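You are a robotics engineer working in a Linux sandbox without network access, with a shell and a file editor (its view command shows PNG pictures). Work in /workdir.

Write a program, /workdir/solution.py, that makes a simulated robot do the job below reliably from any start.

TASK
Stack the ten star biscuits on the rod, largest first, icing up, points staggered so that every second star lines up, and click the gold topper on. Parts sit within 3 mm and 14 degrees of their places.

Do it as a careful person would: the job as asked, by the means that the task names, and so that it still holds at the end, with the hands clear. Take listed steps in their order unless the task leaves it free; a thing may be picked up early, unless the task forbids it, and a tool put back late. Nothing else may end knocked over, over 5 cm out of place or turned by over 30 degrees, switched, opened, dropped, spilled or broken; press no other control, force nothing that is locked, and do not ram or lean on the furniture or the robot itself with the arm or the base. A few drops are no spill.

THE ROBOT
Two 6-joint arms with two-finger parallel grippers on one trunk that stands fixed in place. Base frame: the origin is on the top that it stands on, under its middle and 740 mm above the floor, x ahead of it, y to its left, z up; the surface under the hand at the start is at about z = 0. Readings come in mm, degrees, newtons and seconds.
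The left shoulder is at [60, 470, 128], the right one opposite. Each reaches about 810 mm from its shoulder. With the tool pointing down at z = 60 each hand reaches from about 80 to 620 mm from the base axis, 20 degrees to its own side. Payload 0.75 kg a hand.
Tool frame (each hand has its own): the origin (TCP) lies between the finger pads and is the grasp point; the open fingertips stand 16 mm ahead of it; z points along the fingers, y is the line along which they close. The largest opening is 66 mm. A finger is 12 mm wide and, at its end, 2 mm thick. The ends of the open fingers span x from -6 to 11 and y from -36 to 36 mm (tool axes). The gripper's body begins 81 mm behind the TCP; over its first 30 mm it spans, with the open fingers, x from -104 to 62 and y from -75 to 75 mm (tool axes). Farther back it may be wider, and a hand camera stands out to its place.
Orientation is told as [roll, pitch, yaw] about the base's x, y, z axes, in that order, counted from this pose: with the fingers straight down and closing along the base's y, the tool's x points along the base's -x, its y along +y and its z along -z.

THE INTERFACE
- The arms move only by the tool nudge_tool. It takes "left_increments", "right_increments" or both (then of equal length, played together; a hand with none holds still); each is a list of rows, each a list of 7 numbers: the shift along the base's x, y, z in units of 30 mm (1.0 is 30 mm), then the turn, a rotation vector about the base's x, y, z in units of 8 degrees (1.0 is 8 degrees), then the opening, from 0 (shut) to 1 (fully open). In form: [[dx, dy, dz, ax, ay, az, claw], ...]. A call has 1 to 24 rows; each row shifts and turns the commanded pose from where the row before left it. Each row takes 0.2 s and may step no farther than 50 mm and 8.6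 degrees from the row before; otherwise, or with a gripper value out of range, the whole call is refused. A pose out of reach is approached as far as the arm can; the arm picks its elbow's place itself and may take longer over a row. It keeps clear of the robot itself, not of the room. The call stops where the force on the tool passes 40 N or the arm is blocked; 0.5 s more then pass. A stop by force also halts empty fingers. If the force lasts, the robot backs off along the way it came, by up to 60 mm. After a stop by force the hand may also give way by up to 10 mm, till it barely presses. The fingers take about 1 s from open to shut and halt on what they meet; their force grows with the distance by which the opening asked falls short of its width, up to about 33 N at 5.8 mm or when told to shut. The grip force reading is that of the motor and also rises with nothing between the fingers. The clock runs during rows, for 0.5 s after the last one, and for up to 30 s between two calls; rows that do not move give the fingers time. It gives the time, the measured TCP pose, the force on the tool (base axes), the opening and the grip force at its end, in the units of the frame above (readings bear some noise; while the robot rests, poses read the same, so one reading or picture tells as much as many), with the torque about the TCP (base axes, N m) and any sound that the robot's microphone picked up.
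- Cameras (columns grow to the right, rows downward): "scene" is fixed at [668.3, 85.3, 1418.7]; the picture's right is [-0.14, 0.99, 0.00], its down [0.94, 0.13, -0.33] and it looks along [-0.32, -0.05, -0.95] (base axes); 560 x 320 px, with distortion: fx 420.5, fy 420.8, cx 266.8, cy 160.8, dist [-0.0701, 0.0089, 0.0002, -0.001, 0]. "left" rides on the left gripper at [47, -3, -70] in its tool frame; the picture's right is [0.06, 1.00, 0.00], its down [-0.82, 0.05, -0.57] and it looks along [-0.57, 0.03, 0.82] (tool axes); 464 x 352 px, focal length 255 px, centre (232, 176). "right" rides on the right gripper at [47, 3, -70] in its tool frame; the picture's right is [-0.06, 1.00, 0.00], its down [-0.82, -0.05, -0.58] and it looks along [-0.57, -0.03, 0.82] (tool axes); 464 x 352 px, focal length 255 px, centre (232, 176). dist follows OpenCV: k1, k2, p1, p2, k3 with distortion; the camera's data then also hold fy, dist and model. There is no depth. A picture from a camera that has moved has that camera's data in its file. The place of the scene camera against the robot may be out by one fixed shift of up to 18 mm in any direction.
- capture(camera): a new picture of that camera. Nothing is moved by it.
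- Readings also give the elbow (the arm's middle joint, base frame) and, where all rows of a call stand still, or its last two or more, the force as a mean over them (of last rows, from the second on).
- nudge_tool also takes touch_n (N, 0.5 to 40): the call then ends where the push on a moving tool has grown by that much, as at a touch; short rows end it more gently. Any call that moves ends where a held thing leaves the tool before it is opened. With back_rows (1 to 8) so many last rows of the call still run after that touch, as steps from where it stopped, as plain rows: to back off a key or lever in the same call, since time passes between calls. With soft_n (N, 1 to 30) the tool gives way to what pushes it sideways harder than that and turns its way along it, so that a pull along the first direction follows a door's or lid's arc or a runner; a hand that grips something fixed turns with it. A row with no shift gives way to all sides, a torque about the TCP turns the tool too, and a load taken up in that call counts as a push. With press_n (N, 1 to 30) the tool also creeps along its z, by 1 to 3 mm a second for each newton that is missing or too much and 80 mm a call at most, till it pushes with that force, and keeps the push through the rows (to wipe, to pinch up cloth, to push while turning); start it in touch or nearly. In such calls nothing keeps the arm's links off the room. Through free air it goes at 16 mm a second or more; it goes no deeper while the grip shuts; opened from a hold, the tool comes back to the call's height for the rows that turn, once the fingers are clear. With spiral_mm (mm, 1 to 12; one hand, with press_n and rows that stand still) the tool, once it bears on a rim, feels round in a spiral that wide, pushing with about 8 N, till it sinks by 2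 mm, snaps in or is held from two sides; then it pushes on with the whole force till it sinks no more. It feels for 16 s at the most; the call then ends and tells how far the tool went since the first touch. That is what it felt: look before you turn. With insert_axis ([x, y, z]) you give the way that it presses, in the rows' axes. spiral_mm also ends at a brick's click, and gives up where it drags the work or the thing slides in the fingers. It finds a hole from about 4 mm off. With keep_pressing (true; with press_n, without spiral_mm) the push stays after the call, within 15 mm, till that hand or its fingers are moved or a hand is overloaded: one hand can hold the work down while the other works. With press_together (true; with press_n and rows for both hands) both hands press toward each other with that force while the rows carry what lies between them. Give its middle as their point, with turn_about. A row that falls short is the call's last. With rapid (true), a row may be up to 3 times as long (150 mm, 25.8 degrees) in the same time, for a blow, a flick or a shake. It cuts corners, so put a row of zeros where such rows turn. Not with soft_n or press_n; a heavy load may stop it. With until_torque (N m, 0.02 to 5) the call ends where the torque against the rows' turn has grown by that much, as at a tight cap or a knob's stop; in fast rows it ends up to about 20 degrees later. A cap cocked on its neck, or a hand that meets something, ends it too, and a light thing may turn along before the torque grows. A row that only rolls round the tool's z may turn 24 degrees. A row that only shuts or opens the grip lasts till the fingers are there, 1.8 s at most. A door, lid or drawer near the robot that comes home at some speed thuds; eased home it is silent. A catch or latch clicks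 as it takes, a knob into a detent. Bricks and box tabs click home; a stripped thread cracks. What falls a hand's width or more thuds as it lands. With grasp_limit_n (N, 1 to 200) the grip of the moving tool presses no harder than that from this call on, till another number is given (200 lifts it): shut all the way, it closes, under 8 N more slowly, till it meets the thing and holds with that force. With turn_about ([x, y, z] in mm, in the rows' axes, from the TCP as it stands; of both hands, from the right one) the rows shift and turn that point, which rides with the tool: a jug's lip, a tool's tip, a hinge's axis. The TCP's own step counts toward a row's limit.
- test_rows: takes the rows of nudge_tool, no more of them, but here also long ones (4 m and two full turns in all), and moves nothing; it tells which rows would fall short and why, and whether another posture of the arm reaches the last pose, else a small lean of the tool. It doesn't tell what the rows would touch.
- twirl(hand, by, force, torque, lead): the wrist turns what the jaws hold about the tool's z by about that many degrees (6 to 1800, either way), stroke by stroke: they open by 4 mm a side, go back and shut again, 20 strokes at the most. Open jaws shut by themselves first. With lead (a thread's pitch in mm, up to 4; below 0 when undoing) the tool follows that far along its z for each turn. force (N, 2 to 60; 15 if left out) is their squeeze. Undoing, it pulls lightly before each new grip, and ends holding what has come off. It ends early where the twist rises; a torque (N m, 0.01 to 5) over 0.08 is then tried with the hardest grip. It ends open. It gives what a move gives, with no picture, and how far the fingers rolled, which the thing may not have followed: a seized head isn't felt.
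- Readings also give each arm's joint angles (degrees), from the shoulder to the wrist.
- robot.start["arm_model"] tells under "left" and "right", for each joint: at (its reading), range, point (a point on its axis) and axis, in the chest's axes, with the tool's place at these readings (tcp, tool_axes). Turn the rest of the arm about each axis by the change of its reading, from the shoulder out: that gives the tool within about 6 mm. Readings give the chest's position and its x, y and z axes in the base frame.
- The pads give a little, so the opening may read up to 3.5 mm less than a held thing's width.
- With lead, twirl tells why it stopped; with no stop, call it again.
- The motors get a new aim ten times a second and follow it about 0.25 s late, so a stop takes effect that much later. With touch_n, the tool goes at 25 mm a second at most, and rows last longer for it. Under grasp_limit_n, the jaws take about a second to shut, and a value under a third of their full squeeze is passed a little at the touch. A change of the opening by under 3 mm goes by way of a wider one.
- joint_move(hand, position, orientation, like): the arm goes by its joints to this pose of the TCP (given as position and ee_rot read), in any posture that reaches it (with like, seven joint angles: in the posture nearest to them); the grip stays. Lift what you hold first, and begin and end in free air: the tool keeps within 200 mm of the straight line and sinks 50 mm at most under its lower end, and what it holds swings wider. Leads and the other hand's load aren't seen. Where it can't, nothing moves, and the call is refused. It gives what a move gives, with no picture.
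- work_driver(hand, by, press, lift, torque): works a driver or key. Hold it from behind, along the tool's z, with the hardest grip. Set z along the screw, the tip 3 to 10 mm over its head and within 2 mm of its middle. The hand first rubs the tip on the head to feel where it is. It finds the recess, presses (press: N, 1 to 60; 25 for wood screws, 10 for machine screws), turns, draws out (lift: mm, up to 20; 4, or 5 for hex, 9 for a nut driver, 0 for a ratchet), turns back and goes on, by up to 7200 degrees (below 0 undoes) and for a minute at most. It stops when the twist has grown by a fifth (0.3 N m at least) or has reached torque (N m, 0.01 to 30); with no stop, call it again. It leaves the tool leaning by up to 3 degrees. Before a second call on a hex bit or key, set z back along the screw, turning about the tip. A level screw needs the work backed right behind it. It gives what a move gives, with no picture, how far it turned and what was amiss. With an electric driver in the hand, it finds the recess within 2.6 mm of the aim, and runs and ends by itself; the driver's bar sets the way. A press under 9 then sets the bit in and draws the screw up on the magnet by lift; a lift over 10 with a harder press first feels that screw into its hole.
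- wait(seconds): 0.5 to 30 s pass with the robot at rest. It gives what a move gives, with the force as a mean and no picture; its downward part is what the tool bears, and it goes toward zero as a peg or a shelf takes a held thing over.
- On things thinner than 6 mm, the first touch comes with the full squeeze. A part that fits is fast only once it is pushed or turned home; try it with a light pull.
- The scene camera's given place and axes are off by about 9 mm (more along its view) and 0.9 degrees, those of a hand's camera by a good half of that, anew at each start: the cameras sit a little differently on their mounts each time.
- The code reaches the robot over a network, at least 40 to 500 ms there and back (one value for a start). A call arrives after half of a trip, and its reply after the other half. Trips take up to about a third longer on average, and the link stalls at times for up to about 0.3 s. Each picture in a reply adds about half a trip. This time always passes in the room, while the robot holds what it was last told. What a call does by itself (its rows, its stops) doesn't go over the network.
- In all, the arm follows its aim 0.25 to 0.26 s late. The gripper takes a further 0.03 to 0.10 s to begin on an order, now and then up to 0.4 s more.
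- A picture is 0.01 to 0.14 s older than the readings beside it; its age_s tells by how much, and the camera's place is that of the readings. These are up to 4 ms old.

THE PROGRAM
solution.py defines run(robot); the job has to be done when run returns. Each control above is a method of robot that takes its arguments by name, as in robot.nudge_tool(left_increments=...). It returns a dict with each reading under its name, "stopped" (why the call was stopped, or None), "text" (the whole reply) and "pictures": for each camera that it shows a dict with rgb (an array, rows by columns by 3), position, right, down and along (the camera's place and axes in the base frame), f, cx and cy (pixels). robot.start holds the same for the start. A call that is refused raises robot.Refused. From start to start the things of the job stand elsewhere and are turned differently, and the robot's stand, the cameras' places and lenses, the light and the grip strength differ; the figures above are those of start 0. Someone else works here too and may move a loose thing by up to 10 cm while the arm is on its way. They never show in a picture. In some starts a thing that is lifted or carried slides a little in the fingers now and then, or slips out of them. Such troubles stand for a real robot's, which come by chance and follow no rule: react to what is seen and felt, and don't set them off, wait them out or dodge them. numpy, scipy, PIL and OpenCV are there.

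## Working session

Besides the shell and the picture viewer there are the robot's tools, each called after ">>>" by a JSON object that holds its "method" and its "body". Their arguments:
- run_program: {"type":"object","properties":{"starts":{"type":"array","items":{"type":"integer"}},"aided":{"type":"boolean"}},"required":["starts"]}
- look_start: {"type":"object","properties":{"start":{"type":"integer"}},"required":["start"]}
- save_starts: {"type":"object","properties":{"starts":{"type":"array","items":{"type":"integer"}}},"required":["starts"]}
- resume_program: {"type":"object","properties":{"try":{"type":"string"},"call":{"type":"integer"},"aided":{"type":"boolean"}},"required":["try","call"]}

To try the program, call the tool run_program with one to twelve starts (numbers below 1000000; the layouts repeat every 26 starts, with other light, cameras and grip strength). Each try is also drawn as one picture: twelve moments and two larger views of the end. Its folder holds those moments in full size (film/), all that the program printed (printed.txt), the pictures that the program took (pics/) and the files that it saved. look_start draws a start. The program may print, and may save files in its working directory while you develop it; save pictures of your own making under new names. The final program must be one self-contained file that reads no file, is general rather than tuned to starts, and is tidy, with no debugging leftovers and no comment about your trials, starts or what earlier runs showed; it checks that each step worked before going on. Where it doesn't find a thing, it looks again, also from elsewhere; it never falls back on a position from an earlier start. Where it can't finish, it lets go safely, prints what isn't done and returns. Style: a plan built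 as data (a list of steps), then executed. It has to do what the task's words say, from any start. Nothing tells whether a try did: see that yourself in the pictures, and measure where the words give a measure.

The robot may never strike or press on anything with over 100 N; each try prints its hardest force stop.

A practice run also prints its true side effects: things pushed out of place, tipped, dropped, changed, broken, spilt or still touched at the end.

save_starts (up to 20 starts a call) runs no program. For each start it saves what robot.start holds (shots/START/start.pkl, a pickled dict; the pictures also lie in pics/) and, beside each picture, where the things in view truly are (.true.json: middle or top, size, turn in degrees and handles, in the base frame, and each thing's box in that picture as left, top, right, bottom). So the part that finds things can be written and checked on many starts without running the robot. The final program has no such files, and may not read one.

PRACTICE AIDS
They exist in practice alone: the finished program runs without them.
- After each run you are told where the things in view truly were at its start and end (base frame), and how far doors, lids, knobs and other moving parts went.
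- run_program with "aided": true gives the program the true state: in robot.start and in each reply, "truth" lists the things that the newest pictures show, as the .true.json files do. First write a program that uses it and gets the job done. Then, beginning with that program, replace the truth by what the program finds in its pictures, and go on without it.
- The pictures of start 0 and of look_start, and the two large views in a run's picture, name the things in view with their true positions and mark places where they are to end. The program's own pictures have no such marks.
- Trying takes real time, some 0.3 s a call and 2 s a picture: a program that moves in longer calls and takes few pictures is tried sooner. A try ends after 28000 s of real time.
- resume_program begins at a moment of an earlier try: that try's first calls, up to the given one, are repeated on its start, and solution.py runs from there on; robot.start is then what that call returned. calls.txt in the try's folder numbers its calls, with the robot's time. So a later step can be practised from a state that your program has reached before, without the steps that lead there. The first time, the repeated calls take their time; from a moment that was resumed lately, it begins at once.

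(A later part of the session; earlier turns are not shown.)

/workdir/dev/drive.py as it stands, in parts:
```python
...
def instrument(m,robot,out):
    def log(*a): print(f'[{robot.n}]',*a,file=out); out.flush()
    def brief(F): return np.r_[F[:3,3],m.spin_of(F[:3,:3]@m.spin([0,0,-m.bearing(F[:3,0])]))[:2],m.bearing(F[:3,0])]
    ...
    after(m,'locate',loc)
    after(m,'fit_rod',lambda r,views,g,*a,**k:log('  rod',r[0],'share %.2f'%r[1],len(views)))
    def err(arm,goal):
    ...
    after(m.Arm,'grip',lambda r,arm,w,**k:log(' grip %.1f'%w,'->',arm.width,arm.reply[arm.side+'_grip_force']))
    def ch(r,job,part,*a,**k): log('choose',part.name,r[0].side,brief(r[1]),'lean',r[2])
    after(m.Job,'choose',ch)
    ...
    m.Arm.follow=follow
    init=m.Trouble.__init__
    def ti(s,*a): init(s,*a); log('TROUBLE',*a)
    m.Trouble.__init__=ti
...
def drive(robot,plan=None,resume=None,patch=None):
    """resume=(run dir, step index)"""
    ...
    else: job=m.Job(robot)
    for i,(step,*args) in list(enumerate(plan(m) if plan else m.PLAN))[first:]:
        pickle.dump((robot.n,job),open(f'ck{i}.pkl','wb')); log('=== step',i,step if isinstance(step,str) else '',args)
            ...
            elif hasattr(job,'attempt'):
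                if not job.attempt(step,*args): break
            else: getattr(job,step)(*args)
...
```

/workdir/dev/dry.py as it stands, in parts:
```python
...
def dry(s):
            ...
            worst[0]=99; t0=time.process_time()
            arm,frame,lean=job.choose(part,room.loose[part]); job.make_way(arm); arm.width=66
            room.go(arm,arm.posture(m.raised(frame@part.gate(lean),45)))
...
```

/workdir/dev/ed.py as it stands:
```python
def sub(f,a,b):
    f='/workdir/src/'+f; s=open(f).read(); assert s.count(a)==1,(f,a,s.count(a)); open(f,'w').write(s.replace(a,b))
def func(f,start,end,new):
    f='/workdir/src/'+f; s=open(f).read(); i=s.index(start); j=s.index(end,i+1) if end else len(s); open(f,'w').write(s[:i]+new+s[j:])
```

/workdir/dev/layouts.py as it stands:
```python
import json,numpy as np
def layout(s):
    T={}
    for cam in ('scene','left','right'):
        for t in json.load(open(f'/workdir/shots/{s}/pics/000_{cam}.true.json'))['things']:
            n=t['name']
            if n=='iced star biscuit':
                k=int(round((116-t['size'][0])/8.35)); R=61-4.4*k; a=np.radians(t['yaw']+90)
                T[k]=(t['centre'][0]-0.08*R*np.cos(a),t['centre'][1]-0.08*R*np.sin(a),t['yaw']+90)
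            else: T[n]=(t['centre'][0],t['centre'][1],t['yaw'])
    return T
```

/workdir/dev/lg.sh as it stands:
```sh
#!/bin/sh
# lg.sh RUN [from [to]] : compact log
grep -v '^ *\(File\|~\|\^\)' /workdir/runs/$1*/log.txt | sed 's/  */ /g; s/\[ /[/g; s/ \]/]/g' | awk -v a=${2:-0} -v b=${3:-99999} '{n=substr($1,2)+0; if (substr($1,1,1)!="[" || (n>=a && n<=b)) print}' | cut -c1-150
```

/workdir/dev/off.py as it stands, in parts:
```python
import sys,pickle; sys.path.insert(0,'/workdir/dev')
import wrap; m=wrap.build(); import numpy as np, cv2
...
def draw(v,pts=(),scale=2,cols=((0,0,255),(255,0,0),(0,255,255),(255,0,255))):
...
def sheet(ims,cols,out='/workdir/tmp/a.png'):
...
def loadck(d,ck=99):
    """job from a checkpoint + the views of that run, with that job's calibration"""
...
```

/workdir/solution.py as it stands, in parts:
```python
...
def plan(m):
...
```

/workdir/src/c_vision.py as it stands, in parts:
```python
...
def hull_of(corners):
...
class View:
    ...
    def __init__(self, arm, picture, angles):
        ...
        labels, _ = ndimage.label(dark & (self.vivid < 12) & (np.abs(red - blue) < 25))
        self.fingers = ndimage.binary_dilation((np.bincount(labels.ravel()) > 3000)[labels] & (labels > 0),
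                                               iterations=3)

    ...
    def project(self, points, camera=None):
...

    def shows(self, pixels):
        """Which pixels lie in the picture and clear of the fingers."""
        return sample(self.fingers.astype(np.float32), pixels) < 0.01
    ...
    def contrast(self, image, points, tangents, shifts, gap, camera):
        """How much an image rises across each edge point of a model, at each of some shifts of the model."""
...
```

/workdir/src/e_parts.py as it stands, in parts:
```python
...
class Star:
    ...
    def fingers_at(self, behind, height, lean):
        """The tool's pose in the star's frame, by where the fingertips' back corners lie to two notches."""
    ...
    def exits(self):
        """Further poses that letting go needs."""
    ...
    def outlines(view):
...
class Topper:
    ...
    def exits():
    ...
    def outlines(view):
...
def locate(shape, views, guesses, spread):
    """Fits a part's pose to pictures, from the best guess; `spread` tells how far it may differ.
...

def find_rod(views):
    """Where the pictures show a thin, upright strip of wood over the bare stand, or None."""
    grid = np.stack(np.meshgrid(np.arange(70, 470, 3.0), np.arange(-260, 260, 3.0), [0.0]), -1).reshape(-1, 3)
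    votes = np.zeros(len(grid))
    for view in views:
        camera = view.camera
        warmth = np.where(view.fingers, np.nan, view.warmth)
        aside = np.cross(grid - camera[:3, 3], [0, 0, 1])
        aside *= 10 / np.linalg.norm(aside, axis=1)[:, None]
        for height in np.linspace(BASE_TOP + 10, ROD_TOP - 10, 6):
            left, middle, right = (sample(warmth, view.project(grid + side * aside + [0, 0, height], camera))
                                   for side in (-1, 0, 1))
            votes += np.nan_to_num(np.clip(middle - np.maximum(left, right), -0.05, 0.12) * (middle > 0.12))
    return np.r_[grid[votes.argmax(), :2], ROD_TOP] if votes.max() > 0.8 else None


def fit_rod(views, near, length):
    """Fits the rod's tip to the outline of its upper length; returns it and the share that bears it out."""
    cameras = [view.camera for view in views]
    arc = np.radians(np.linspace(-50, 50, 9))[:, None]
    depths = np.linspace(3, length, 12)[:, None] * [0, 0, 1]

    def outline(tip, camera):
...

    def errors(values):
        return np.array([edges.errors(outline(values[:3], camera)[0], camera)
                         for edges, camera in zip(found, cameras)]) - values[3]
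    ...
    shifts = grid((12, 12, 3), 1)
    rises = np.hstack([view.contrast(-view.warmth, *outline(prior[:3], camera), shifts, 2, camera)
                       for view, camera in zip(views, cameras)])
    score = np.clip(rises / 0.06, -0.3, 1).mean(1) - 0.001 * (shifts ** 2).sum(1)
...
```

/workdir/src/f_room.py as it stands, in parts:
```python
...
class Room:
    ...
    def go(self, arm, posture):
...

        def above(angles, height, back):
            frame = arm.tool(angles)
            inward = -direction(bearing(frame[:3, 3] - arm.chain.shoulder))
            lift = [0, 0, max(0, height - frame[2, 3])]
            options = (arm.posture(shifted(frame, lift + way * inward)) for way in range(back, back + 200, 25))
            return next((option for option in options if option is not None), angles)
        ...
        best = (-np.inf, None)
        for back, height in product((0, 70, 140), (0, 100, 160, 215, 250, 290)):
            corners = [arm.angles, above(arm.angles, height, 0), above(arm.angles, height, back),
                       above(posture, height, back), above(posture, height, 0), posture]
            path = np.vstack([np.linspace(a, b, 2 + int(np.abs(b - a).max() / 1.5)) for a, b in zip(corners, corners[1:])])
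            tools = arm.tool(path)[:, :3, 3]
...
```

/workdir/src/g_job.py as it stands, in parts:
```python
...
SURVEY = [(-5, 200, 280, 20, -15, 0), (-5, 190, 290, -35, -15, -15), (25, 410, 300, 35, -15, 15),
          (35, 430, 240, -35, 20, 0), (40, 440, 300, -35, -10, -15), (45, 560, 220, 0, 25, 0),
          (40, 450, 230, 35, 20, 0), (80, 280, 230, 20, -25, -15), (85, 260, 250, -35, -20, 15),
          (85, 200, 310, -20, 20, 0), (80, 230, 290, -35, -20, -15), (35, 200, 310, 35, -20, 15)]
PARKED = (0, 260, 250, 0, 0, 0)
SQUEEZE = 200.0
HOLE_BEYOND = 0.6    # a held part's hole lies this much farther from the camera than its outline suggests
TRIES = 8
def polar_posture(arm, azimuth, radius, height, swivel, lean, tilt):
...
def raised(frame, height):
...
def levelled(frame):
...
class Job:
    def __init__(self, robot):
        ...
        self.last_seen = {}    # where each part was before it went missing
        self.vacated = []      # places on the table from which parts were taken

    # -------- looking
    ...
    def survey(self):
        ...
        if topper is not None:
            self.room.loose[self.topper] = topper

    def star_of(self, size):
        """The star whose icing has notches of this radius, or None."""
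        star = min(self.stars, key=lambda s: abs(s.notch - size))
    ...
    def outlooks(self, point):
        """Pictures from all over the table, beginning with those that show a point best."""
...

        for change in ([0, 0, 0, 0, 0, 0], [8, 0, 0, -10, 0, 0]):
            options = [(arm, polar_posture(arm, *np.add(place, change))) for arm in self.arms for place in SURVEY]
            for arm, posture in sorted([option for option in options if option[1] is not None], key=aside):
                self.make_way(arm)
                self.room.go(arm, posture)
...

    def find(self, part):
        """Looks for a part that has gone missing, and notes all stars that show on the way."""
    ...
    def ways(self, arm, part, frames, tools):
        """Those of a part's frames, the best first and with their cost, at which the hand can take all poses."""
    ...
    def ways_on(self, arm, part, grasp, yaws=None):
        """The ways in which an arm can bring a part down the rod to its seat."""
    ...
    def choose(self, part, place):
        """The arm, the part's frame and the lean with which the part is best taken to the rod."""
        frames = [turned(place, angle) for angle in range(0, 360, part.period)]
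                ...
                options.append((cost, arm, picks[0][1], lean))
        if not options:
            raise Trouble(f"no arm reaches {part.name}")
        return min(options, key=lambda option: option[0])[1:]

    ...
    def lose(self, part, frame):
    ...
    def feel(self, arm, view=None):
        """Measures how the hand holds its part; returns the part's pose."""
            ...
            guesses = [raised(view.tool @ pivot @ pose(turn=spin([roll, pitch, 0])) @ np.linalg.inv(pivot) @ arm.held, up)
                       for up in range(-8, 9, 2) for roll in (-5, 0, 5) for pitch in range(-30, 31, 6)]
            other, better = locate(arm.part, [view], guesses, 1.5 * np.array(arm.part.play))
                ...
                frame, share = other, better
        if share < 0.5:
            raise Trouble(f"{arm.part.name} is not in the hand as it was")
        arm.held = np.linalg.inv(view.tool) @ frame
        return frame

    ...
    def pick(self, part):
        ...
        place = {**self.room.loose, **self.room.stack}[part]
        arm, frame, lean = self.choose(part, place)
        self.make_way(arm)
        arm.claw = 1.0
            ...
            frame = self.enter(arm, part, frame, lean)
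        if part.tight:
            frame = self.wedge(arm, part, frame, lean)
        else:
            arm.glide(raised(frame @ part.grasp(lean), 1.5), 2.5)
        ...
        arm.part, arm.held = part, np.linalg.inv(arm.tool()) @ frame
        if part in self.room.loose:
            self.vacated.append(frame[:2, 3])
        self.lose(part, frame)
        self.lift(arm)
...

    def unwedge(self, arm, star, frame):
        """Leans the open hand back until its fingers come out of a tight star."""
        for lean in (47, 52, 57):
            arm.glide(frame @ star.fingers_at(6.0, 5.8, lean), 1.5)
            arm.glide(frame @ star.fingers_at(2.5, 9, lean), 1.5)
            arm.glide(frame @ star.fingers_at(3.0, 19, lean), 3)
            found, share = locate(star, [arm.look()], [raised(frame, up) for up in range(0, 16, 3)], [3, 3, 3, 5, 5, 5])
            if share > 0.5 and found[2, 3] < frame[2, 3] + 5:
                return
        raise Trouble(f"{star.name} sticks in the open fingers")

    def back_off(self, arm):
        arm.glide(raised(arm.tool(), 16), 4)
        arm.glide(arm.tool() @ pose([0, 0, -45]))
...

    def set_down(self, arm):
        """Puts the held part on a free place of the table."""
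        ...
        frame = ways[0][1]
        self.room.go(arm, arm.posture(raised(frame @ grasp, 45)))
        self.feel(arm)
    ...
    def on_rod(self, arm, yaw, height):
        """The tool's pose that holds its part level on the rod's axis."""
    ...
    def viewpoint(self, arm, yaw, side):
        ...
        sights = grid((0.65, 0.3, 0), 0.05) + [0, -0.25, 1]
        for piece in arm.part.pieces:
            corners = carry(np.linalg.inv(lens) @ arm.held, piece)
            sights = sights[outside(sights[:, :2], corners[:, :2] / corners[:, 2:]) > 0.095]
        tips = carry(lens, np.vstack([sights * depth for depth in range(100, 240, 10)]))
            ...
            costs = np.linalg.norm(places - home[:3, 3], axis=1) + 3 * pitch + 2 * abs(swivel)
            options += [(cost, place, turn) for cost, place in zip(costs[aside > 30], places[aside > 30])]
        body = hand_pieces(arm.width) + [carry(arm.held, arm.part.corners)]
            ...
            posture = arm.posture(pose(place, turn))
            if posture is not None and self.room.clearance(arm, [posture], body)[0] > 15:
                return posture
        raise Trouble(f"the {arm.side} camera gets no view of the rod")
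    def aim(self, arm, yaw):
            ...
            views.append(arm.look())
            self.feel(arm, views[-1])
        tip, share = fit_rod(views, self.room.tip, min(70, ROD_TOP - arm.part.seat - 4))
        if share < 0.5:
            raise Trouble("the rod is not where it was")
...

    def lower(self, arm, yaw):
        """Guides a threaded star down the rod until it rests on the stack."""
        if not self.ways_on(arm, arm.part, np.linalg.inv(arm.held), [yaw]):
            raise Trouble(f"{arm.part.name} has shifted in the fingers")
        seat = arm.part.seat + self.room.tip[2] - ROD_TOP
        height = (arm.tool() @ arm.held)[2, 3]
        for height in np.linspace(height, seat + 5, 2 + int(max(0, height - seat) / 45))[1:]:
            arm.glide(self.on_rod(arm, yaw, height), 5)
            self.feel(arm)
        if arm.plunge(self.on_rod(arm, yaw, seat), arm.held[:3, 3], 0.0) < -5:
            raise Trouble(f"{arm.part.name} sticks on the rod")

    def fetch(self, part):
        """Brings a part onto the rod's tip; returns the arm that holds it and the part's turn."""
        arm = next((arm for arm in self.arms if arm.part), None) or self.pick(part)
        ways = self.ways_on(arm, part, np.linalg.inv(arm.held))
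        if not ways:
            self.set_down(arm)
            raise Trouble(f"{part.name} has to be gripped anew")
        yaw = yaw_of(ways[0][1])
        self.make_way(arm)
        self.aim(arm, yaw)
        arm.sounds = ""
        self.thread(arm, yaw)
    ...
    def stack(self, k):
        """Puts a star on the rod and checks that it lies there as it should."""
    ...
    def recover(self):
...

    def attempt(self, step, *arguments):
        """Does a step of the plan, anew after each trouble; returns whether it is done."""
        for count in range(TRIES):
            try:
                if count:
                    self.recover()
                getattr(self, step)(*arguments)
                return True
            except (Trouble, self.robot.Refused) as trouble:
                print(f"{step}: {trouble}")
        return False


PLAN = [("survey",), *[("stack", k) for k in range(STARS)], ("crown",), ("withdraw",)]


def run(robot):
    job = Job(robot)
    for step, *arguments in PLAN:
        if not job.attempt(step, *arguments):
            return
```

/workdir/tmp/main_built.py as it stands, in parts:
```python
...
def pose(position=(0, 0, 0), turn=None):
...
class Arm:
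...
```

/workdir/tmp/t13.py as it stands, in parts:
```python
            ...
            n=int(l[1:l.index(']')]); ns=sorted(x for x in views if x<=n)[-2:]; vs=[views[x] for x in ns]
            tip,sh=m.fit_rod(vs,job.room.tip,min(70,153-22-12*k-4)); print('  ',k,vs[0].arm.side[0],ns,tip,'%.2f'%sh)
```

View /workdir/tmp/a.png

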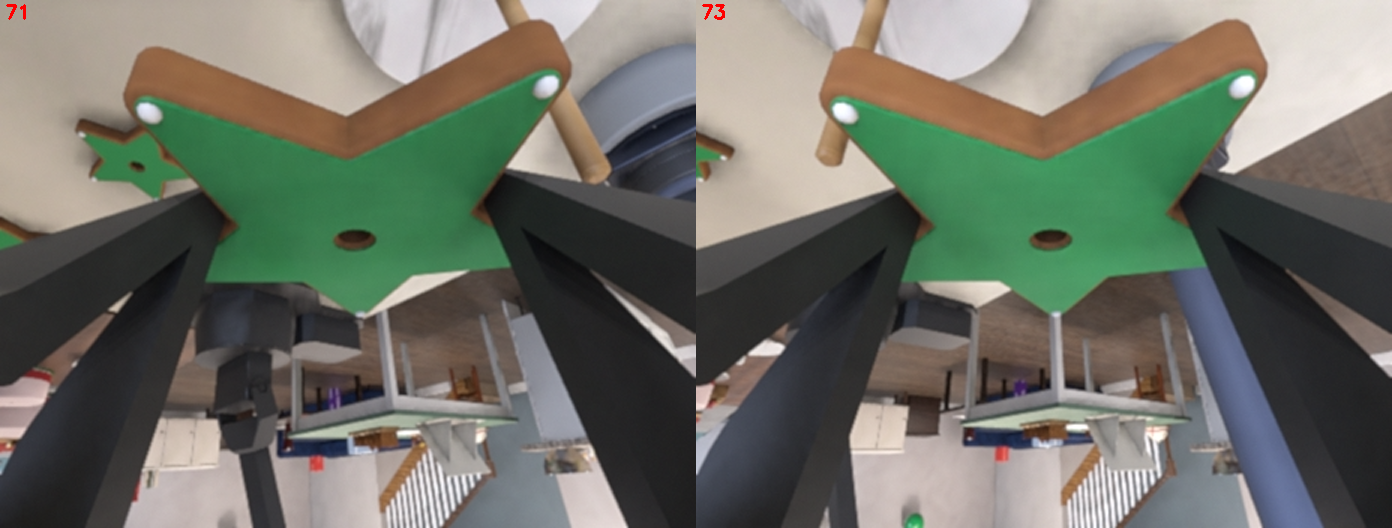

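```bash
cd /workdir && python3 - <<'E'
import sys; sys.path.insert(0,'/workdir/dev')
from ed import *
s=open('src/c_vision.py').read().replace('self.fingers = ndimage.binary_dilation((np.bincount(labels.ravel()) > 3000)[labels] & (labels > 0),\n                                               iterations=3)','self.hidden = ndimage.binary_dilation((np.bincount(labels.ravel()) > 3000)[labels] & (labels > 0),\n                                              iterations=3)    # by the fingers').replace('self.fingers','self.hidden'); open('src/c_vision.py','w').write(s)
sub('c_vision.py','''    def shows(self, pixels):
        """Which pixels lie in the picture and clear of the fingers."""''','''    def hide(self, part, frame):
        """Marks what a part covers as hidden too."""
        cover = np.zeros(self.hidden.shape, np.uint8)
        for piece in part.pieces:
            cv2.fillConvexPoly(cover, hull_of(self.project(carry(frame, piece))).astype(np.int32), 1)
        self.hidden = self.hidden | ndimage.binary_dilation(cover, iterations=4)

    def shows(self, pixels):
        """Which pixels lie in the picture and are not hidden."""''')
sub('e_parts.py','np.where(view.fingers, np.nan, view.warmth)','np.where(view.hidden, np.nan, view.warmth)')
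sub('e_parts.py','''    rises = np.hstack([view.contrast(-view.warmth, *outline(prior[:3], camera), shifts, 2, camera)
                       for view, camera in zip(views, cameras)])''','''    rises = np.hstack([view.contrast(np.where(view.hidden, np.nan, -view.warmth), *outline(prior[:3], camera),
                                     shifts, 2, camera) for view, camera in zip(views, cameras)])''')
sub('e_parts.py','np.linspace(3, length, 12)','np.linspace(1, np.sqrt(length / 2.5), 14) ** 2')
sub('e_parts.py','depths = np.linspace(1, np.sqrt(length / 2.5), 14) ** 2[:, None] * [0, 0, 1]','depths = np.outer(np.geomspace(2.5, length, 14), [0, 0, 1])')
sub('g_job.py','            self.feel(arm, views[-1])\n','            views[-1].hide(arm.part, self.feel(arm, views[-1]))\n')
sub('g_job.py','costs[aside > 30], places[aside > 30]','costs[aside > 42], places[aside > 42]')
E
grep -n "fingers" src/c_vision.py | head; cat > tmp/t17.py <<'E'
import sys; sys.path.insert(0,'/workdir/dev')
from off import *
job,views=loadck('039_start3'); arm=job.arms[1]
vs=[views[71],views[73]]
for v in vs: v.hide(arm.part,job.feel(arm,v))
print(m.fit_rod(vs,job.room.tip,70))
E
python3 tmp/t17.py
```

```text
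42:                                              iterations=3)    # by the fingers
100:        """Sub-pixel outlines of the blobs in a mask, where an image falls to half, less what borders on the fingers."""
139:    """Points and tangents on the outline of both fingers, as the hand's camera sees it."""
(array([180.21,  20.22, 154.1 ]), np.float64(0.64))
```

```bash
cd /workdir && cat >> tmp/t17.py <<'E'
E0=m.Edges.errors; last=[]
def e(s,*a):
    r=E0(s,*a); last.append((s,r)); return r
m.Edges.errors=e
tip,sh=m.fit_rod(vs,job.room.tip,70); ims=[]
for s,r in last[-2:]:
    ok=s.view.shows(s.pixels); print(np.where(ok,r,np.nan).round(1),np.where(ok,s.strength,np.nan).round(3))
    c=s.view.project(tip); im=draw(s.view,[s.pixels[ok]],6); x0=int(np.clip(c[0]-50,0,464-100)); y0=int(np.clip(c[1]-90,0,352-110)); ims.append(im[y0*6:y0*6+660,x0*6:x0*6+600])
sheet(ims,2)
E
python3 tmp/t17.py
```

```text
(array([180.21,  20.22, 154.1 ]), np.float64(0.64))
[-0.8 -1.1 -1.2 -1.2 -0.7  0.9  0.5  0.6  0.3  0.2  0.5  nan  nan  nan  0.4  0.5  0.5  0.6  0.6  0.4  0.5  0.5  0.4  0.3  nan  nan  nan  nan  1.2  0.7  0.2  0.2  0.4
  0.6  0.6  0.6  0.7] [0.11 0.1  0.1  0.1  0.08 0.07 0.07 0.06 0.06 0.06 0.04  nan  nan  nan 0.06 0.07 0.07 0.07 0.07 0.07 0.07 0.07 0.07 0.07  nan  nan  nan  nan 0.05 0.05 0.05 0.06 0.05
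 0.05 0.05 0.06 0.07]
[0.9 0.7 0.9 0.9 1.1 1.  nan nan nan nan nan nan nan 0.8 0.8 0.6 0.6 0.7 0.9 0.9 0.7 0.7 nan nan nan nan nan 1.  0.3 0.3 0.3 0.3 0.3 0.3 0.3 0.2 0.2] [0.06 0.07 0.07 0.08 0.08 0.08  nan  nan  nan  nan  nan  nan  nan 0.08 0.04 0.04 0.04 0.04 0.05 0.05 0.05 0.04  nan  nan  nan  nan  nan 0.06 0.   0.   0.   0.   0.
 0.   0.   0.   0.  ]
```

View /workdir/tmp/a.png

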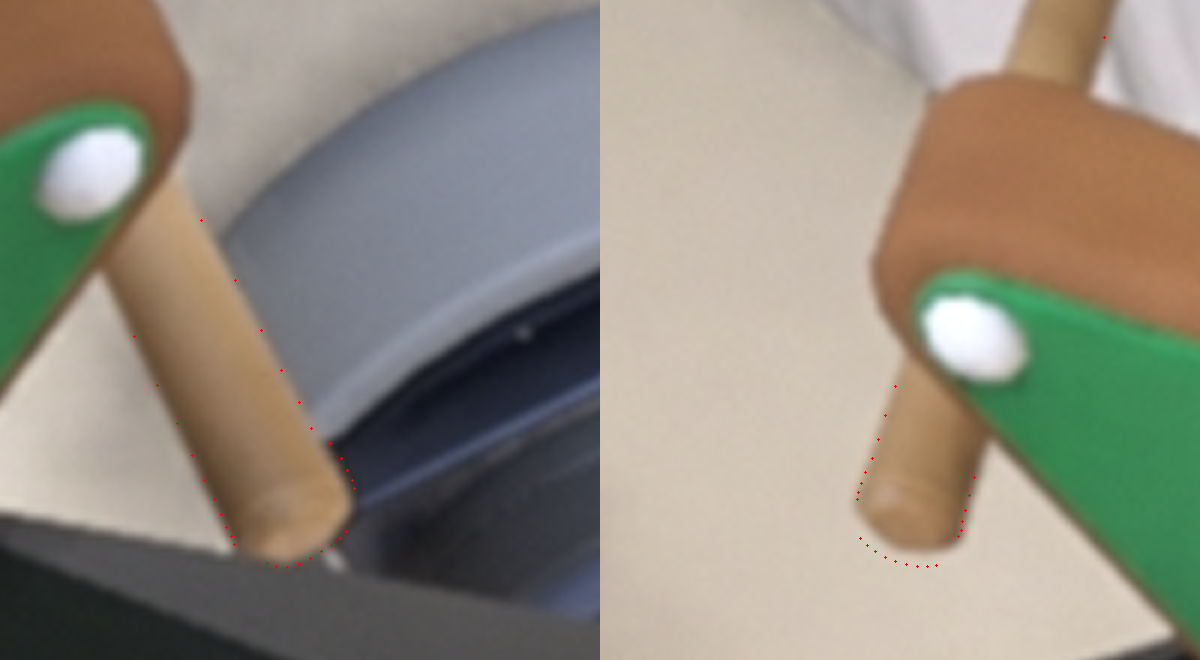

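```bash
cd /workdir && python3 - <<'E'
import sys; sys.path.insert(0,'/workdir/dev')
from ed import *
func('e_parts.py','''    def errors(values):
        return np.array([edges.errors(outline''',None,'''    def outlines(values):
        """The values are x, y, the blur's shift of the edges and the tip's height as each picture has it."""
        return [outline(np.r_[values[:2], height], camera) for height, camera in zip(values[3:], cameras)]

    def errors(values):
        return np.array([edges.errors(points, camera)
                         for edges, (points, _), camera in zip(found, outlines(values), cameras)]) - values[2]

    prior, spread = np.r_[near[:2], 0, [ROD_TOP] * len(views)], np.r_[8, 8, 0.3, [1.5] * len(views)]
    shifts = grid((12, 12, 3), 1)
    rises = np.hstack([view.contrast(np.where(view.hidden, np.nan, -view.warmth), *model, shifts, 2, camera)
                       for view, model, camera in zip(views, outlines(prior), cameras)])
    x, y, z = shifts[(np.clip(rises / 0.06, -0.3, 1).mean(1) - 0.0007 * (shifts ** 2).sum(1)).argmax()]
    values = prior + np.r_[x, y, 0, [z] * len(views)]
    for reach in (4, 2):
        found = [view.edges(-view.warmth, *model, reach, camera)
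                 for view, model, camera in zip(views, outlines(values), cameras)]
        shown = np.array([view.shows(edges.pixels) for view, edges in zip(views, found)])
        used = shown & (np.array([edges.strength for edges in found]) > 0.015)
        values = solve(lambda v: (errors(v)[used] / 0.4, (v - prior) / spread), values, (reach, 1.5))
    good = used & (np.abs(errors(values)) < 1.3)
    return np.r_[values[:2], values[3:].mean()], (good.sum(1) / np.maximum(shown.sum(1), 15)).min()
''')
sub('g_job.py','''        for piece in arm.part.pieces:
            corners = carry(np.linalg.inv(lens) @ arm.held, piece)
''','''        fingertips = [finger[:8] for finger in hand_pieces(arm.width)[:2]]
        for piece in fingertips + [carry(arm.held, piece) for piece in arm.part.pieces]:
            corners = carry(np.linalg.inv(lens), piece)
''')
E
python3 tmp/t17.py | head -1; python3 tmp/t9.py 038_start10 038_start2 038_start3 | cut -c1-90
```

```text
(array([180.21,  20.2 , 153.31]), np.float64(0.8666666666666667))
038_start10 [268. -29. 153.]
0 r [222, 224] [266.45 -32.01 149.31] 0.94   was [266.58 -32.03 158.26] share 0.54 2
1 r [273, 275] [265.17 -35.41 153.33] 0.86   was [265.28 -35.35 164.5 ] share 0.39 2
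1 r [279, 281] [265.07 -34.73 152.03] 0.90   was [265.13 -34.69 169.05] share 0.58 2
2 l [315, 317] [266.66 -36.65 152.76] 0.47   was [266.61 -36.65 169.05] share 0.26 2
2 l [321, 323] [266.76 -36.59 152.89] 0.53   was [266.8  -36.52 169.05] share 0.29 2
2 l [327, 329] [266.32 -36.64 153.01] 0.50   was [266.39 -36.59 169.05] share 0.25 2
2 l [333, 335] [265.94 -36.   154.28] 0.53   was [266.13 -36.01 169.05] share 0.22 2
038_start2 [208. -11. 153.]
0 r [144, 146] [208.13 -14.2  153.82] 0.74   was [208.1  -14.21 154.63] share 0.83 2
1 l [192, 194] [206.3  -18.3  150.62] 0.94   was [207.83 -12.34 157.79] share 0.36 2
1 l [198, 200] [206.19 -18.64 150.78] 0.96   was [206.44 -17.69 151.77] share 0.59 2
2 l [240, 242] [206.   -18.01 151.07] 1.00   was [206.   -18.02 151.91] share 0.74 2
3 l [272, 274] [206.02 -18.06 150.63] 0.91   was [206.   -17.97 150.66] share 0.84 2
4 l [309, 311] [205.76 -17.73 152.53] 0.72   was [205.75 -17.64 151.95] share 0.73 2
5 l [345, 347] [205.93 -17.93 152.29] 0.71   was [205.92 -17.96 151.49] share 0.71 2
6 l [388, 390] [204.91 -17.05 152.11] 0.84   was [204.96 -17.17 152.19] share 0.73 2
7 r [424, 426] [207.54 -14.31 152.58] 0.89   was [207.52 -14.15 151.76] share 0.65 2
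8 r [453, 455] [207.55 -14.81 153.8 ] 0.84   was [207.61 -14.98 153.72] share 0.74 2
9 l [493, 495] [205.8  -16.78 151.25] 0.84   was [205.8  -16.88 151.5 ] share 0.70 2
10 r [526, 528] [207.05 -14.26 152.78] 0.97   was [207.04 -14.22 152.57] share 0.80 2
038_start3 [181.  22. 153.]
0 r [113, 115] [180.59  19.39 154.06] 0.82   was [180.55  19.39 154.17] share 0.82 2
```

>>> {"method": "resume_program", "body": {"try": "038_start3", "call": 52}}

```text
start 3: the program ran to its end; ended at 199 s after 85 calls; force stops 0; side effects: st star0 is still touched; picture: runs/040_start3/film.png
truly, at the start (base frame, mm): biscuit tree stand middle [185.0, 23.0, 77.0], turned 35.0 degrees; iced star biscuit middle [116.0, -271.0, 6.0], turned -100.0 degrees; iced star biscuit middle [321.0, 460.0, 6.0], turned -76.0 degrees; iced star biscuit middle [446.0, 295.0, 6.0], turned -125.0 degrees; iced star biscuit middle [521.0, -113.0, 6.0], turned -3.0 degrees; iced star biscuit middle [265.0, 264.0, 6.0], turned -176.0 degrees; iced star biscuit middle [346.0, -169.0, 6.0], turned -139.0 degrees; iced star biscuit middle [512.0, 56.0, 6.0], turned 71.0 degrees; iced star biscuit middle [282.0, -407.0, 6.0], turned -112.0 degrees; iced star biscuit middle [400.0, -65.0, 6.0], turned -21.0 degrees; iced star biscuit middle [403.0, -312.0, 6.0], turned 47.0 degrees; star topper middle [256.0, -207.0, 23.0], turned -47.0 degrees
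truly, at the end (base frame, mm): biscuit tree stand middle [184.0, 25.0, 77.0], turned 34.0 degrees; iced star biscuit middle [181.0, 30.0, 145.0], turned 45.0 degrees; iced star biscuit middle [321.0, 460.0, 6.0], turned -76.0 degrees; iced star biscuit middle [446.0, 295.0, 6.0], turned -125.0 degrees; iced star biscuit middle [521.0, -113.0, 6.0], turned -3.0 degrees; iced star biscuit middle [265.0, 264.0, 6.0], turned -176.0 degrees; iced star biscuit middle [346.0, -169.0, 6.0], turned -139.0 degrees; iced star biscuit middle [512.0, 56.0, 6.0], turned 71.0 degrees; iced star biscuit middle [282.0, -407.0, 6.0], turned -112.0 degrees; iced star biscuit middle [400.0, -65.0, 6.0], turned -21.0 degrees; iced star biscuit middle [403.0, -312.0, 6.0], turned 47.0 degrees; star topper middle [256.0, -207.0, 23.0], turned -47.0 degrees
```

```bash
cd /workdir && sh dev/lg.sh 040 | grep -E 'STEP|PROBE|rod|TROU'
```

```text
[74] rod [180.15 19.98 152.63] share 1.00 2
[81] PROBE star 1 right True
[83] STEP bias 1.0 h 120 z 117.7 along -0.01 side 0.43 roll/pitch [0.1 0.15] slip 0.02 [3.3 3.1 5.1]
[85] STEP bias 1.0 h 100 z 101.3 along -0.01 side 0.29 roll/pitch [-0.06 -0.02] slip 0.01 [2.8 2.7 5.9]
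[87] STEP bias 1.0 h 80 z 78.4 along 0.13 side 0.55 roll/pitch [0.02 -0.09] slip 0.02 [2.9 3.4 5.1]
[89] STEP bias 1.0 h 60 z 60.4 along 0.19 side 0.40 roll/pitch [0.01 -0.42] slip -0.06 [5.1 5.9 6.5]
[91] STEP bias 1.0 h 40 z 37.9 along -0.15 side 1.24 roll/pitch [0.55 -0.05] slip -0.14 [6.3 6.1 6.9]
[93] STEP bias 0.7 h 90 z 84.3 along -0.55 side 3.35 roll/pitch [0.76 1.48] slip 1.12 [0.5 1. -7.1]
[95] STEP bias 0.7 h 135 z 132.0 along -0.42 side 1.09 roll/pitch [0.52 1.07] slip 0.58 [-0.6 -1.2 -8.5]
[97] STEP bias 2.0 h 120 z 120.1 along 0.95 side -0.38 roll/pitch [0.26 0.19] slip 0.03 [0.3 -1.2 6.7]
[99] STEP bias 2.0 h 100 z 100.4 along 0.98 side 1.15 roll/pitch [0.08 -0.16] slip -0.00 [0. -4.4 8.2]
[101] STEP bias 2.0 h 80 z 79.9 along 2.50 side 0.79 roll/pitch [0.06 -0.41] slip -0.09 [1.4 -5.2 7.6]
[103] STEP bias 2.0 h 60 z 59.3 along 2.38 side 0.86 roll/pitch [0.03 -0.25] slip 0.01 [1. -1.5 5.3]
[105] STEP bias 2.0 h 40 z 38.3 along 2.00 side 1.69 roll/pitch [-0.12 -0.52] slip -0.02 [2.2 3. 5.1]
[107] STEP bias 0.7 h 90 z 86.9 along 0.86 side 1.84 roll/pitch [0.63 0.06] slip 0.15 [-1. 2.1 -9.1]
[109] STEP bias 0.7 h 135 z 133.1 along 1.05 side 0.04 roll/pitch [0.76 0.82] slip 0.38 [-0.7 -0.1 -8.6]
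[111] STEP bias 0.0 h 120 z 124.9 along 1.52 side 1.18 roll/pitch [-0.62 -0.35] slip -0.02 [4.2 14.2 2.7]
[113] STEP bias 0.0 h 100 z 98.9 along 1.54 side 1.22 roll/pitch [-0.01 -0.27] slip -0.03 [-1.6 0.2 5.9]
[115] STEP bias 0.0 h 80 z 79.7 along 0.87 side 1.55 roll/pitch [0.08 -0.21] slip -0.06 [-1.6 2. 5.6]
[117] STEP bias 0.0 h 60 z 60.2 along 1.46 side 1.72 roll/pitch [1.29 -3.56] slip -3.42 [-2.1 1.7 6.]
[119] STEP bias 0.0 h 40 z 39.9 along 1.01 side 2.09 roll/pitch [0.23 -0.53] slip -0.12 [-0.4 4.9 5.8]
[121] STEP bias 0.7 h 90 z 84.4 along -0.46 side 2.45 roll/pitch [0.43 0.31] slip -0.09 [-2.3 2.8 -10.1]
[123] STEP bias 0.7 h 135 z 133.1 along -0.34 side -0.93 roll/pitch [0.33 1.04] slip 0.13 [-1.2 1. -8.4]
[125] STEP bias 3.0 h 120 z 121.8 along -0.37 side 0.02 roll/pitch [-0.49 0.17] slip 0.03 [0.4 0.2 6.]
[127] STEP bias 3.0 h 100 z 101.9 along 1.33 side -0.71 roll/pitch [-0.06 -0.09] slip -0.02 [-1.3 -4.6 6.8]
[129] STEP bias 3.0 h 80 z 79.2 along 0.86 side 0.76 roll/pitch [-0.21 -0.24] slip -0.24 [0.8 -4. 7.3]
[131] STEP bias 3.0 h 60 z 60.9 along 1.48 side 0.17 roll/pitch [0.04 -0.09] slip -0.30 [1.9 -6.1 8.6]
[133] STEP bias 3.0 h 40 z 39.9 along 1.94 side -0.19 roll/pitch [-0.12 0.02] slip -0.09 [2.1 -5.4 7.7]
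[135] STEP bias 0.7 h 90 z 85.2 along 2.37 side -1.30 roll/pitch [-0.04 0.31] slip 0.19 [0.3 -1.7 -9.7]
[137] STEP bias 0.7 h 135 z 138.0 along 2.11 side -1.30 roll/pitch [-0.36 0.02] slip 0.21 [-0.6 -0.6 -9.3]
```

```bash
cd /workdir
python3 - <<'E'
import sys; sys.path.insert(0,'/workdir/dev')
from ed import *
G='g_job.py'
func(G,'    def lower(self','    def fetch','''    def lower(self, arm, yaw):
        """Guides a threaded star down the rod, step by step, until it rests on the stack.

        The hand keeps a little ahead: the hole's near side slides on the rod, its far side would tip and lock.
        """
        star, lead = arm.part, 1.3
        frame, seat = arm.tool() @ arm.held, star.seat + self.room.tip[2] - ROD_TOP
        for _ in range(14):
            if not self.ways_on(arm, star, np.linalg.inv(arm.held), [yaw]):
                raise Trouble(f"{star.name} has shifted in the fingers")
            way = frame[2, 3] - seat - 4
            if way < 5:
                break
            drop = 0 if tilt_of(frame) > 6 else way / np.ceil(way / (24 if star.tight else 36))
            before = arm.held
            arm.glide(shifted(self.on_rod(arm, yaw, frame[2, 3] - drop), lead * direction(yaw)), 5)
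            frame = self.feel(arm)
            if difference(arm.held, before)[4] < -1:
                lead = min(lead + 0.9, 4)
        if way > 5 or arm.plunge(self.on_rod(arm, yaw, seat), arm.held[:3, 3], 0.0) < -5:
            raise Trouble(f"{star.name} sticks on the rod")

''')
sub(G,'for up in range(-8, 9, 2) for roll','for up in range(-8, 21, 2) for roll')
func(G,'    def unwedge','    def back_off','''    def unwedge(self, arm, star, frame):
        """Leans the open hand back until its fingers come out of a tight star; returns whether they did."""
        for lean in (48, 53, 57, 57, 60):
            arm.glide(frame @ star.fingers_at(6.0, 5.8, lean), 1.5)
            arm.glide(frame @ star.fingers_at(2.5, 9, lean), 1.5)
            arm.glide(frame @ star.fingers_at(3.0, 19, lean), 3)
            guesses = [shifted(frame, shift + [0, 0, 5]) for shift in grid((4, 4, 10), 2)]
            found, share = locate(star, [arm.look()], guesses, [3, 3, 3, 3, 3, 5])
            if share > 0.5 and found[2, 3] < frame[2, 3] + 4:
                return True
        return False

''')
sub(G,'''        if part.tight:
            self.unwedge(arm, part, frame)
''','''        if part.tight and not self.unwedge(arm, part, frame):
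            raise Trouble(f"{part.name} sticks in the open fingers")
''')
sub(G,'''        """The arm, the part's frame and the lean with which the part is best taken to the rod."""''','''        """The cost, arm, frame of the part and lean with which the part is best taken to the rod."""''')
sub(G,'''        if not options:
            raise Trouble(f"no arm reaches {part.name}")
        return min(options, key=lambda option: option[0])[1:]''','''        return min(options, key=lambda option: option[0], default=(np.inf, None, None, None))''')
sub(G,'''        arm, frame, lean = self.choose(part, place)
''','''        _, arm, frame, lean = self.choose(part, place)
        if arm is None:
            self.lose(part, place)
            raise Trouble(f"no arm reaches {part.name}")
''')
sub(G,'''        if part in self.room.loose:
            self.vacated.append(frame[:2, 3])
''','')
sub(G,'''        self.vacated = []      # places on the table from which parts were taken
''','')
func(G,'    def set_down','        self.room.go(arm, arm.posture(raised(frame @ grasp, 45)))','''    def resting_place(self, arm):
        """A free pose on the table for the held part, near by, from which it can be taken up well."""
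        part, grasp, balls = arm.part, np.linalg.inv(arm.held), self.room.obstacles()
        radius = np.linalg.norm(part.corners[:, :2], axis=1).max()
        spots = [spot for spot in grid((200, 360, 0), 40)[:, :2] + [300, 0]
                 if (np.linalg.norm(balls[:, :2] - spot, axis=1) - balls[:, 3]).min() > radius + 15]
        options = []
        for spot in sorted(spots, key=lambda spot: np.linalg.norm(spot - arm.tool()[:2, 3])):
            frames = [flat_pose(*spot, 0, yaw) for yaw in range(0, 360, 30)]
            for cost, frame in self.ways(arm, part, frames, [grasp, raised(grasp, 45)] + part.exits())[:1]:
                options.append((cost + self.choose(part, frame)[0], frame))
            if any(cost < 5 + len(options) for cost, _ in options) or len(options) > 30:
                break
        if not options:
            raise Trouble(f"there is no place to put {part.name} down")
        return min(options, key=lambda option: option[0])[1]

    def set_down(self, arm):
        """Puts the held part on a free place of the table."""
        frame, grasp = self.resting_place(arm), np.linalg.inv(arm.held)
''')
sub(G,'''        for change in ([0, 0, 0, 0, 0, 0], [8, 0, 0, -10, 0, 0]):
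            options = [(arm, polar_posture(arm, *np.add(place, change))) for arm in self.arms for place in SURVEY]
''','''        for change in ([0, 0, 0, 0, 0, 0], [8, 0, 0, -10, 0, 0]):
            options = [(arm, polar_posture(arm, *np.add(place, change)))
                       for arm in self.arms for place in SURVEY if not arm.part]
''')
sub(G,'''    def find(self, part):''','''    def find_stand(self):
        """Looks for the stand anew, by its bare rod or its top star, and carries over the stack's place."""
        top = max((star for star in self.stars if star in self.room.stack), key=lambda star: star.k, default=None)
        views = []
        for view in self.outlooks(MIDDLE if self.room.tip is None else self.room.tip * [1, 1, 0.5]):
            views.append(view)
            if top is None:
                tip = find_rod(views)
                if tip is not None:
                    self.room.tip = tip
                    return
                continue
            for sighting in flat_stars(view, top.seat + THICK):
                if self.star_of(sighting.place[3]) is top:
                    move = raised(sighting.frame, top.seat) @ np.linalg.inv(levelled(self.room.stack[top]))
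                    self.room.stack = {part: move @ frame for part, frame in self.room.stack.items()}
                    self.room.tip = np.r_[sighting.place[:2], ROD_TOP]
                    return
        raise Trouble("the stand is nowhere to be seen")

    def find(self, part):''')
sub(G,'''        if share < 0.5:
            raise Trouble("the rod is not where it was")
''','''        if share < 0.5:
            self.find_stand()
            raise Trouble("the rod is not where it was")
''')
sub(G,'''            self.room.loose[self.topper] = topper
''','''            self.room.loose[self.topper] = topper
        if self.room.tip is None:
            self.find_stand()
''')
sub(G,'SQUEEZE = 200.0\n','MIDDLE = np.array([250.0, 0.0, 0.0])    # of the table, as far as both arms reach it\nSQUEEZE = 200.0\n')
func('e_parts.py','def find_rod','def fit_rod','''def find_rod(views):
    """The tip of the rod, where pictures show a thin, upright strip of wood over the bare stand, or None."""
    spots = grid((270, 330, 0), 3) + [290, 0, 0]
    votes = np.zeros(len(spots))
    for view in views:
        camera = view.camera
        warmth = np.where(view.hidden, np.nan, view.warmth)
        aside = np.cross(spots - camera[:3, 3], [0, 0, 1])
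        aside *= 10 / np.linalg.norm(aside, axis=1)[:, None]
        for height in np.linspace(BASE_TOP + 10, ROD_TOP - 10, 6):
            left, middle, right = (sample(warmth, view.project(spots + side * aside + [0, 0, height], camera))
                                   for side in (-1, 0, 1))
            votes += np.nan_to_num(np.clip(middle - np.maximum(left, right), -0.05, 0.12) * (middle > 0.12))
    tip = spots[votes.argmax()] + [0, 0, ROD_TOP]
    seeing = [view for view in views if view.shows(view.project([tip, tip - [0, 0, 60]])).all()]
    if len(seeing) < 2:
        return None
    tip, shares = fit_rod(seeing, tip, 90)
    return tip if (shares > 0.6).sum() >= 2 else None


''')
sub('e_parts.py','returns it and the share that bears it out."""\n    cameras','returns it and each picture\'s share that bears it out."""\n    cameras')
sub('e_parts.py','(good.sum(1) / np.maximum(shown.sum(1), 15)).min()','good.sum(1) / np.maximum(shown.sum(1), 15)')
sub(G,'''        tip, share = fit_rod(views, self.room.tip, min(70, ROD_TOP - arm.part.seat - 4))
        if share < 0.5:''','''        tip, shares = fit_rod(views, self.room.tip, min(70, ROD_TOP - arm.part.seat - 4))
        if shares.min() < 0.5:''')
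sub(G,'''            if posture is not None and self.room.clearance(arm, [posture], body)[0] > 15:
''','''            if (posture is not None and self.room.clearance(arm, [posture], body)[0] > 15
                    and carry(pose(place, turn), body[-1])[:, 2].min() > ROD_TOP + 10):
''')
func(G,'    def attempt',None,'''    def attempt(self, step, *arguments):
        """Does a step of the plan, anew after each trouble; returns the last trouble, or None when it is done."""
        trouble = None
        for _ in range(TRIES):
            try:
                if trouble or step == "withdraw":
                    self.recover()
                return getattr(self, step)(*arguments)
            except Exception as error:
                trouble = error
        return trouble


PLAN = [("finding the parts", "survey"),
        *[(f"stacking star {k + 1}", "stack", k) for k in range(STARS)],
        ("clicking the topper on", "crown"),
        ("taking the hands clear", "withdraw")]


def run(robot):
    job = Job(robot)
    for index, (_, *step) in enumerate(PLAN):
        trouble = job.attempt(*step)
        if trouble:
            job.attempt("withdraw")
            print(f"Stopped: {trouble}. Not done: {', '.join(name for name, *_ in PLAN[index:])}.")
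            return
''')
s=open('dev/drive.py').read()
s=s.replace("log('  rod',r[0],'share %.2f'%r[1],len(views))","log('  rod',r[0],'share',r[1])")
s=s.replace("log('choose',part.name,r[0].side,brief(r[1]),'lean',r[2])","r[1] and log('choose',part.name,r[1].side,brief(r[2]),'lean',r[3],'cost %.1f'%r[0])")
s=s.replace("enumerate(plan(m) if plan else m.PLAN)","enumerate(plan(m) if plan else [p[1:] for p in m.PLAN])")
s=s.replace("                if not job.attempt(step,*args): break","                t=job.attempt(step,*args)\n                if t: print('gave up at',step,args,repr(t)); break")
s=s.replace("    init=m.Trouble.__init__\n","""    for name in ('survey','stack','crown','withdraw','recover'):
        def w(f):
            def g(*a,**k):
                try: return f(*a,**k)
                except m.Trouble: raise
                except Exception: log('BUG',traceback.format_exc()); print('BUG'); raise
            return g
        setattr(m.Job,name,w(getattr(m.Job,name)))
    init=m.Trouble.__init__
""").replace("log('TROUBLE',*a)","log('TROUBLE',*a); print(robot.n,*a)")
open('dev/drive.py','w').write(s)
s=open('dev/dry.py').read().replace("arm,frame,lean=job.choose","_,arm,frame,lean=job.choose"); open('dev/dry.py','w').write(s)
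s=open('tmp/t13.py').read().replace("'%.2f'%sh","sh").replace("    k=0\n","    k=0; continue\n"); open('tmp/t13.py','w').write(s)
E
python3 tmp/t13.py 038_start10 038_start2 038_start3 038_start7 | grep tip & python3 dev/dry.py 7 8 19 25 0; wait
```

```text
7 r27 l24 l30 r30 l18 l24 l24 r24 l18 r30 l0
8 l27(cost 5) r30 l30 r24 l30 r24 r24 r18 l30 r24 r12
19 r27 l30 l30 l30 l12 l24 l24 r18(gap 6) l18 r18 l12
038_start10 tip [266.93 -31.35 151.61] (264.0, -29.0) 11 23s
038_start2 tip [207.   -13.66 151.36] (211.0, -15.0) 11 26s
038_start3 tip [180.51  22.69 154.03] (185.0, 23.0) 11 21s
038_start7 tip [299.47 104.27 152.34] (293.0, 105.0) 11 15s
25 r27(gap 2) l30 l24 l30 l18(gap 0)(5s) [star 6: the left arm has no clear way] l18 r18 r24 r24 l12
0 r27(cost 5) r30 l30 r24 l24 r18 r24 r18 l24 r24 l24
```

```bash
cd /workdir && cat > tmp/t18.py <<'E'
import sys,time; sys.path.insert(0,'/workdir/dev')
from off import *
import dry
go=m.Room.go
def g(room,arm,posture):
    try: go(room,arm,posture)
    except m.Trouble as e:
        tb=e.__traceback__.tb_next.tb_frame.f_locals
        print(arm.angles,posture,arm.tool()[:3,3],arm.tool(posture)[:3,3],'ends',tb['ends'],'best',tb['best'][0],tb['best'][2],arm.part and arm.part.name)
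        for c in tb['best'][1]: print(c.round(0),arm.tool(c)[:3,3].round(0),tb['gaps']([c]))
        raise
m.Room.go=g
print(layout(25)); dry.dry(25)
E
python3 tmp/t18.py
```

```text
{'biscuit tree stand': (165.0, 78.0, -95.0), 0: (np.float64(38.7903406552246), np.float64(-298.06885210256246), 191.0), 1: (np.float64(169.736), np.float64(257.0786369716641), 60.0), 2: (np.float64(371.8468765649421), np.float64(370.5634891373943), 6.0), 3: (np.float64(294.6986593514666), np.float64(-119.94601780957915), -53.0), 4: (np.float64(202.81250606237327), np.float64(507.2626127793687), -70.0), 5: (np.float64(108.98367083860467), np.float64(-164.08780028126506), 197.0), 6: (np.float64(414.9011726515374), np.float64(251.3828045827411), 109.0), 7: (np.float64(240.09495047030717), np.float64(-262.75992380736665), -68.0), 8: (np.float64(447.3301889236101), np.float64(-65.78681123926833), -36.0), 9: (np.float64(324.69633313294577), np.float64(51.436010176515865), 114.0), 'star topper': (298.0, 160.0, -141.0)}
[84.66 43.15 57.91  3.13 55.15 -7.64] [ 86.77   2.63  97.23 -17.69  62.95  47.43] [ 109.19 -152.05   66.05] [138.2   44.25 191.15] ends [37.76 15.59] best -23.03233477596697 2.474146965184744 star 6
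[85. 43. 58.  3. 55. -8.] [ 109. -152.   66.] [37.76]
[85. 42. 42.  3. 72. -7.] [ 109. -152.  160.] [38.83]
[84. 10. 93.  3. 53. -8.] [ 98. -12. 160.] [3.36]
[ 91. -23. 124. -19.  64.  52.] [113. 182. 191.] [64.25]
[ 87.   3.  97. -18.  63.  47.] [138.  44. 191.] [15.59]
[ 87.   3.  97. -18.  63.  47.] [138.  44. 191.] [15.59]
25 r27(gap 2) l30 l24 l30 l18(gap 0)(5s) [star 6: the left arm has no clear way] l18 r18 r24 r24 l12
```

```bash
cd /workdir && python3 - <<'E'
import sys; sys.path.insert(0,'/workdir/dev')
from ed import *
F='f_room.py'
sub(F,'''        def above(angles, height, back):
            frame = arm.tool(angles)
            inward = -direction(bearing(frame[:3, 3] - arm.chain.shoulder))
            lift = [0, 0, max(0, height - frame[2, 3])]
''','''        def above(angles, height, back=0, aside=0):
            frame = arm.tool(angles)
            inward = -direction(bearing(frame[:3, 3] - arm.chain.shoulder))
            lift = np.cross(inward, [0, 0, aside]) + [0, 0, max(0, height - frame[2, 3])]
''')
sub(F,'''        for back, height in product((0, 70, 140), (0, 100, 160, 215, 250, 290)):
            corners = [arm.angles, above(arm.angles, height, 0), above(arm.angles, height, back),
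                       above(posture, height, back), above(posture, height, 0), posture]
''','''        for aside, back, height in product((0, 60, -60), (0, 70, 140), (0, 100, 160, 215, 250, 290)):
            corners = [arm.angles, above(arm.angles, min(height, 100) if aside else height),
                       above(arm.angles, height, back, aside), above(posture, height, back, aside),
                       above(posture, height), posture]
''')
E
python3 dev/dry.py 25 5 & python3 dev/dry.py 4 9; wait
cat > solution.py <<'E'
import sys; sys.path.insert(0,'/workdir/dev'); import drive
def run(robot): drive.drive(robot,patch=lambda m:setattr(m,'TRIES',4))
E
```

```text
4 l27(9s) r30 l24(7s) r24(5s) l24(gap 2) r18(5s) l24(5s) r18(4s) l24 l24 r12
25 r27(gap 2) l30 l24 l30(4s) l18(gap 0)(12s) l24(7s) l18(5s) r18 r24 r24(7s) l12
9 r27(gap 4) l30 l24 r24 l24(6s) l24 l24(5s) r18 r24 l30 l12
5 r27(gap 5)(cost 5) r30(5s) l30 r24 l24(6s) r24 l24 r18 l18 r24 r12
```

```bash
cd /workdir && python3 - <<'E'
import sys; sys.path.insert(0,'/workdir/dev')
from ed import *
G='g_job.py'
sub(G,'''            if (posture is not None and self.room.clearance(arm, [posture], body)[0] > 15
                    and carry(pose(place, turn), body[-1])[:, 2].min() > ROD_TOP + 10):
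''','''            if posture is not None and self.room.clearance(arm, [posture], body)[0] > 15:
''')
sub(G,'''            options += [(cost, place, turn) for cost, place in zip(costs[aside > 42], places[aside > 42])]
        body = hand_pieces(arm.width) + [carry(arm.held, arm.part.corners)]
''','''            fit = (aside > 42) & (places[:, 2] + (body[-1] @ turn[2]).min() > ROD_TOP + 10)
            options += [(cost, place, turn) for cost, place in zip(costs[fit], places[fit])]
''')
sub(G,'''        options = []
        for pitch, swivel in''','''        body, options = hand_pieces(arm.width) + [carry(arm.held, arm.part.corners)], []
        for pitch, swivel in''')
E
python3 dev/dry.py 25 5 & python3 dev/dry.py 4 9; wait
```

```text
25 r27(gap 2) l30 l24 l30(5s) l18(gap 0)(11s) l24(6s) l18(5s) r18 r24 r24(7s) l12
4 l27(9s) r30 l24(8s) r24(5s) l24(gap 2) r18(5s) l24(5s) r18(5s) l24 l24 r12
9 r27(gap 4) l30 l24 r24 l24(5s) l24 l24(5s) r18 r24 l30 l12
5 r27(gap 5)(cost 5) r30(5s) l30 r24 l24(6s) r24 l24 r18 l18 r24 r12
```

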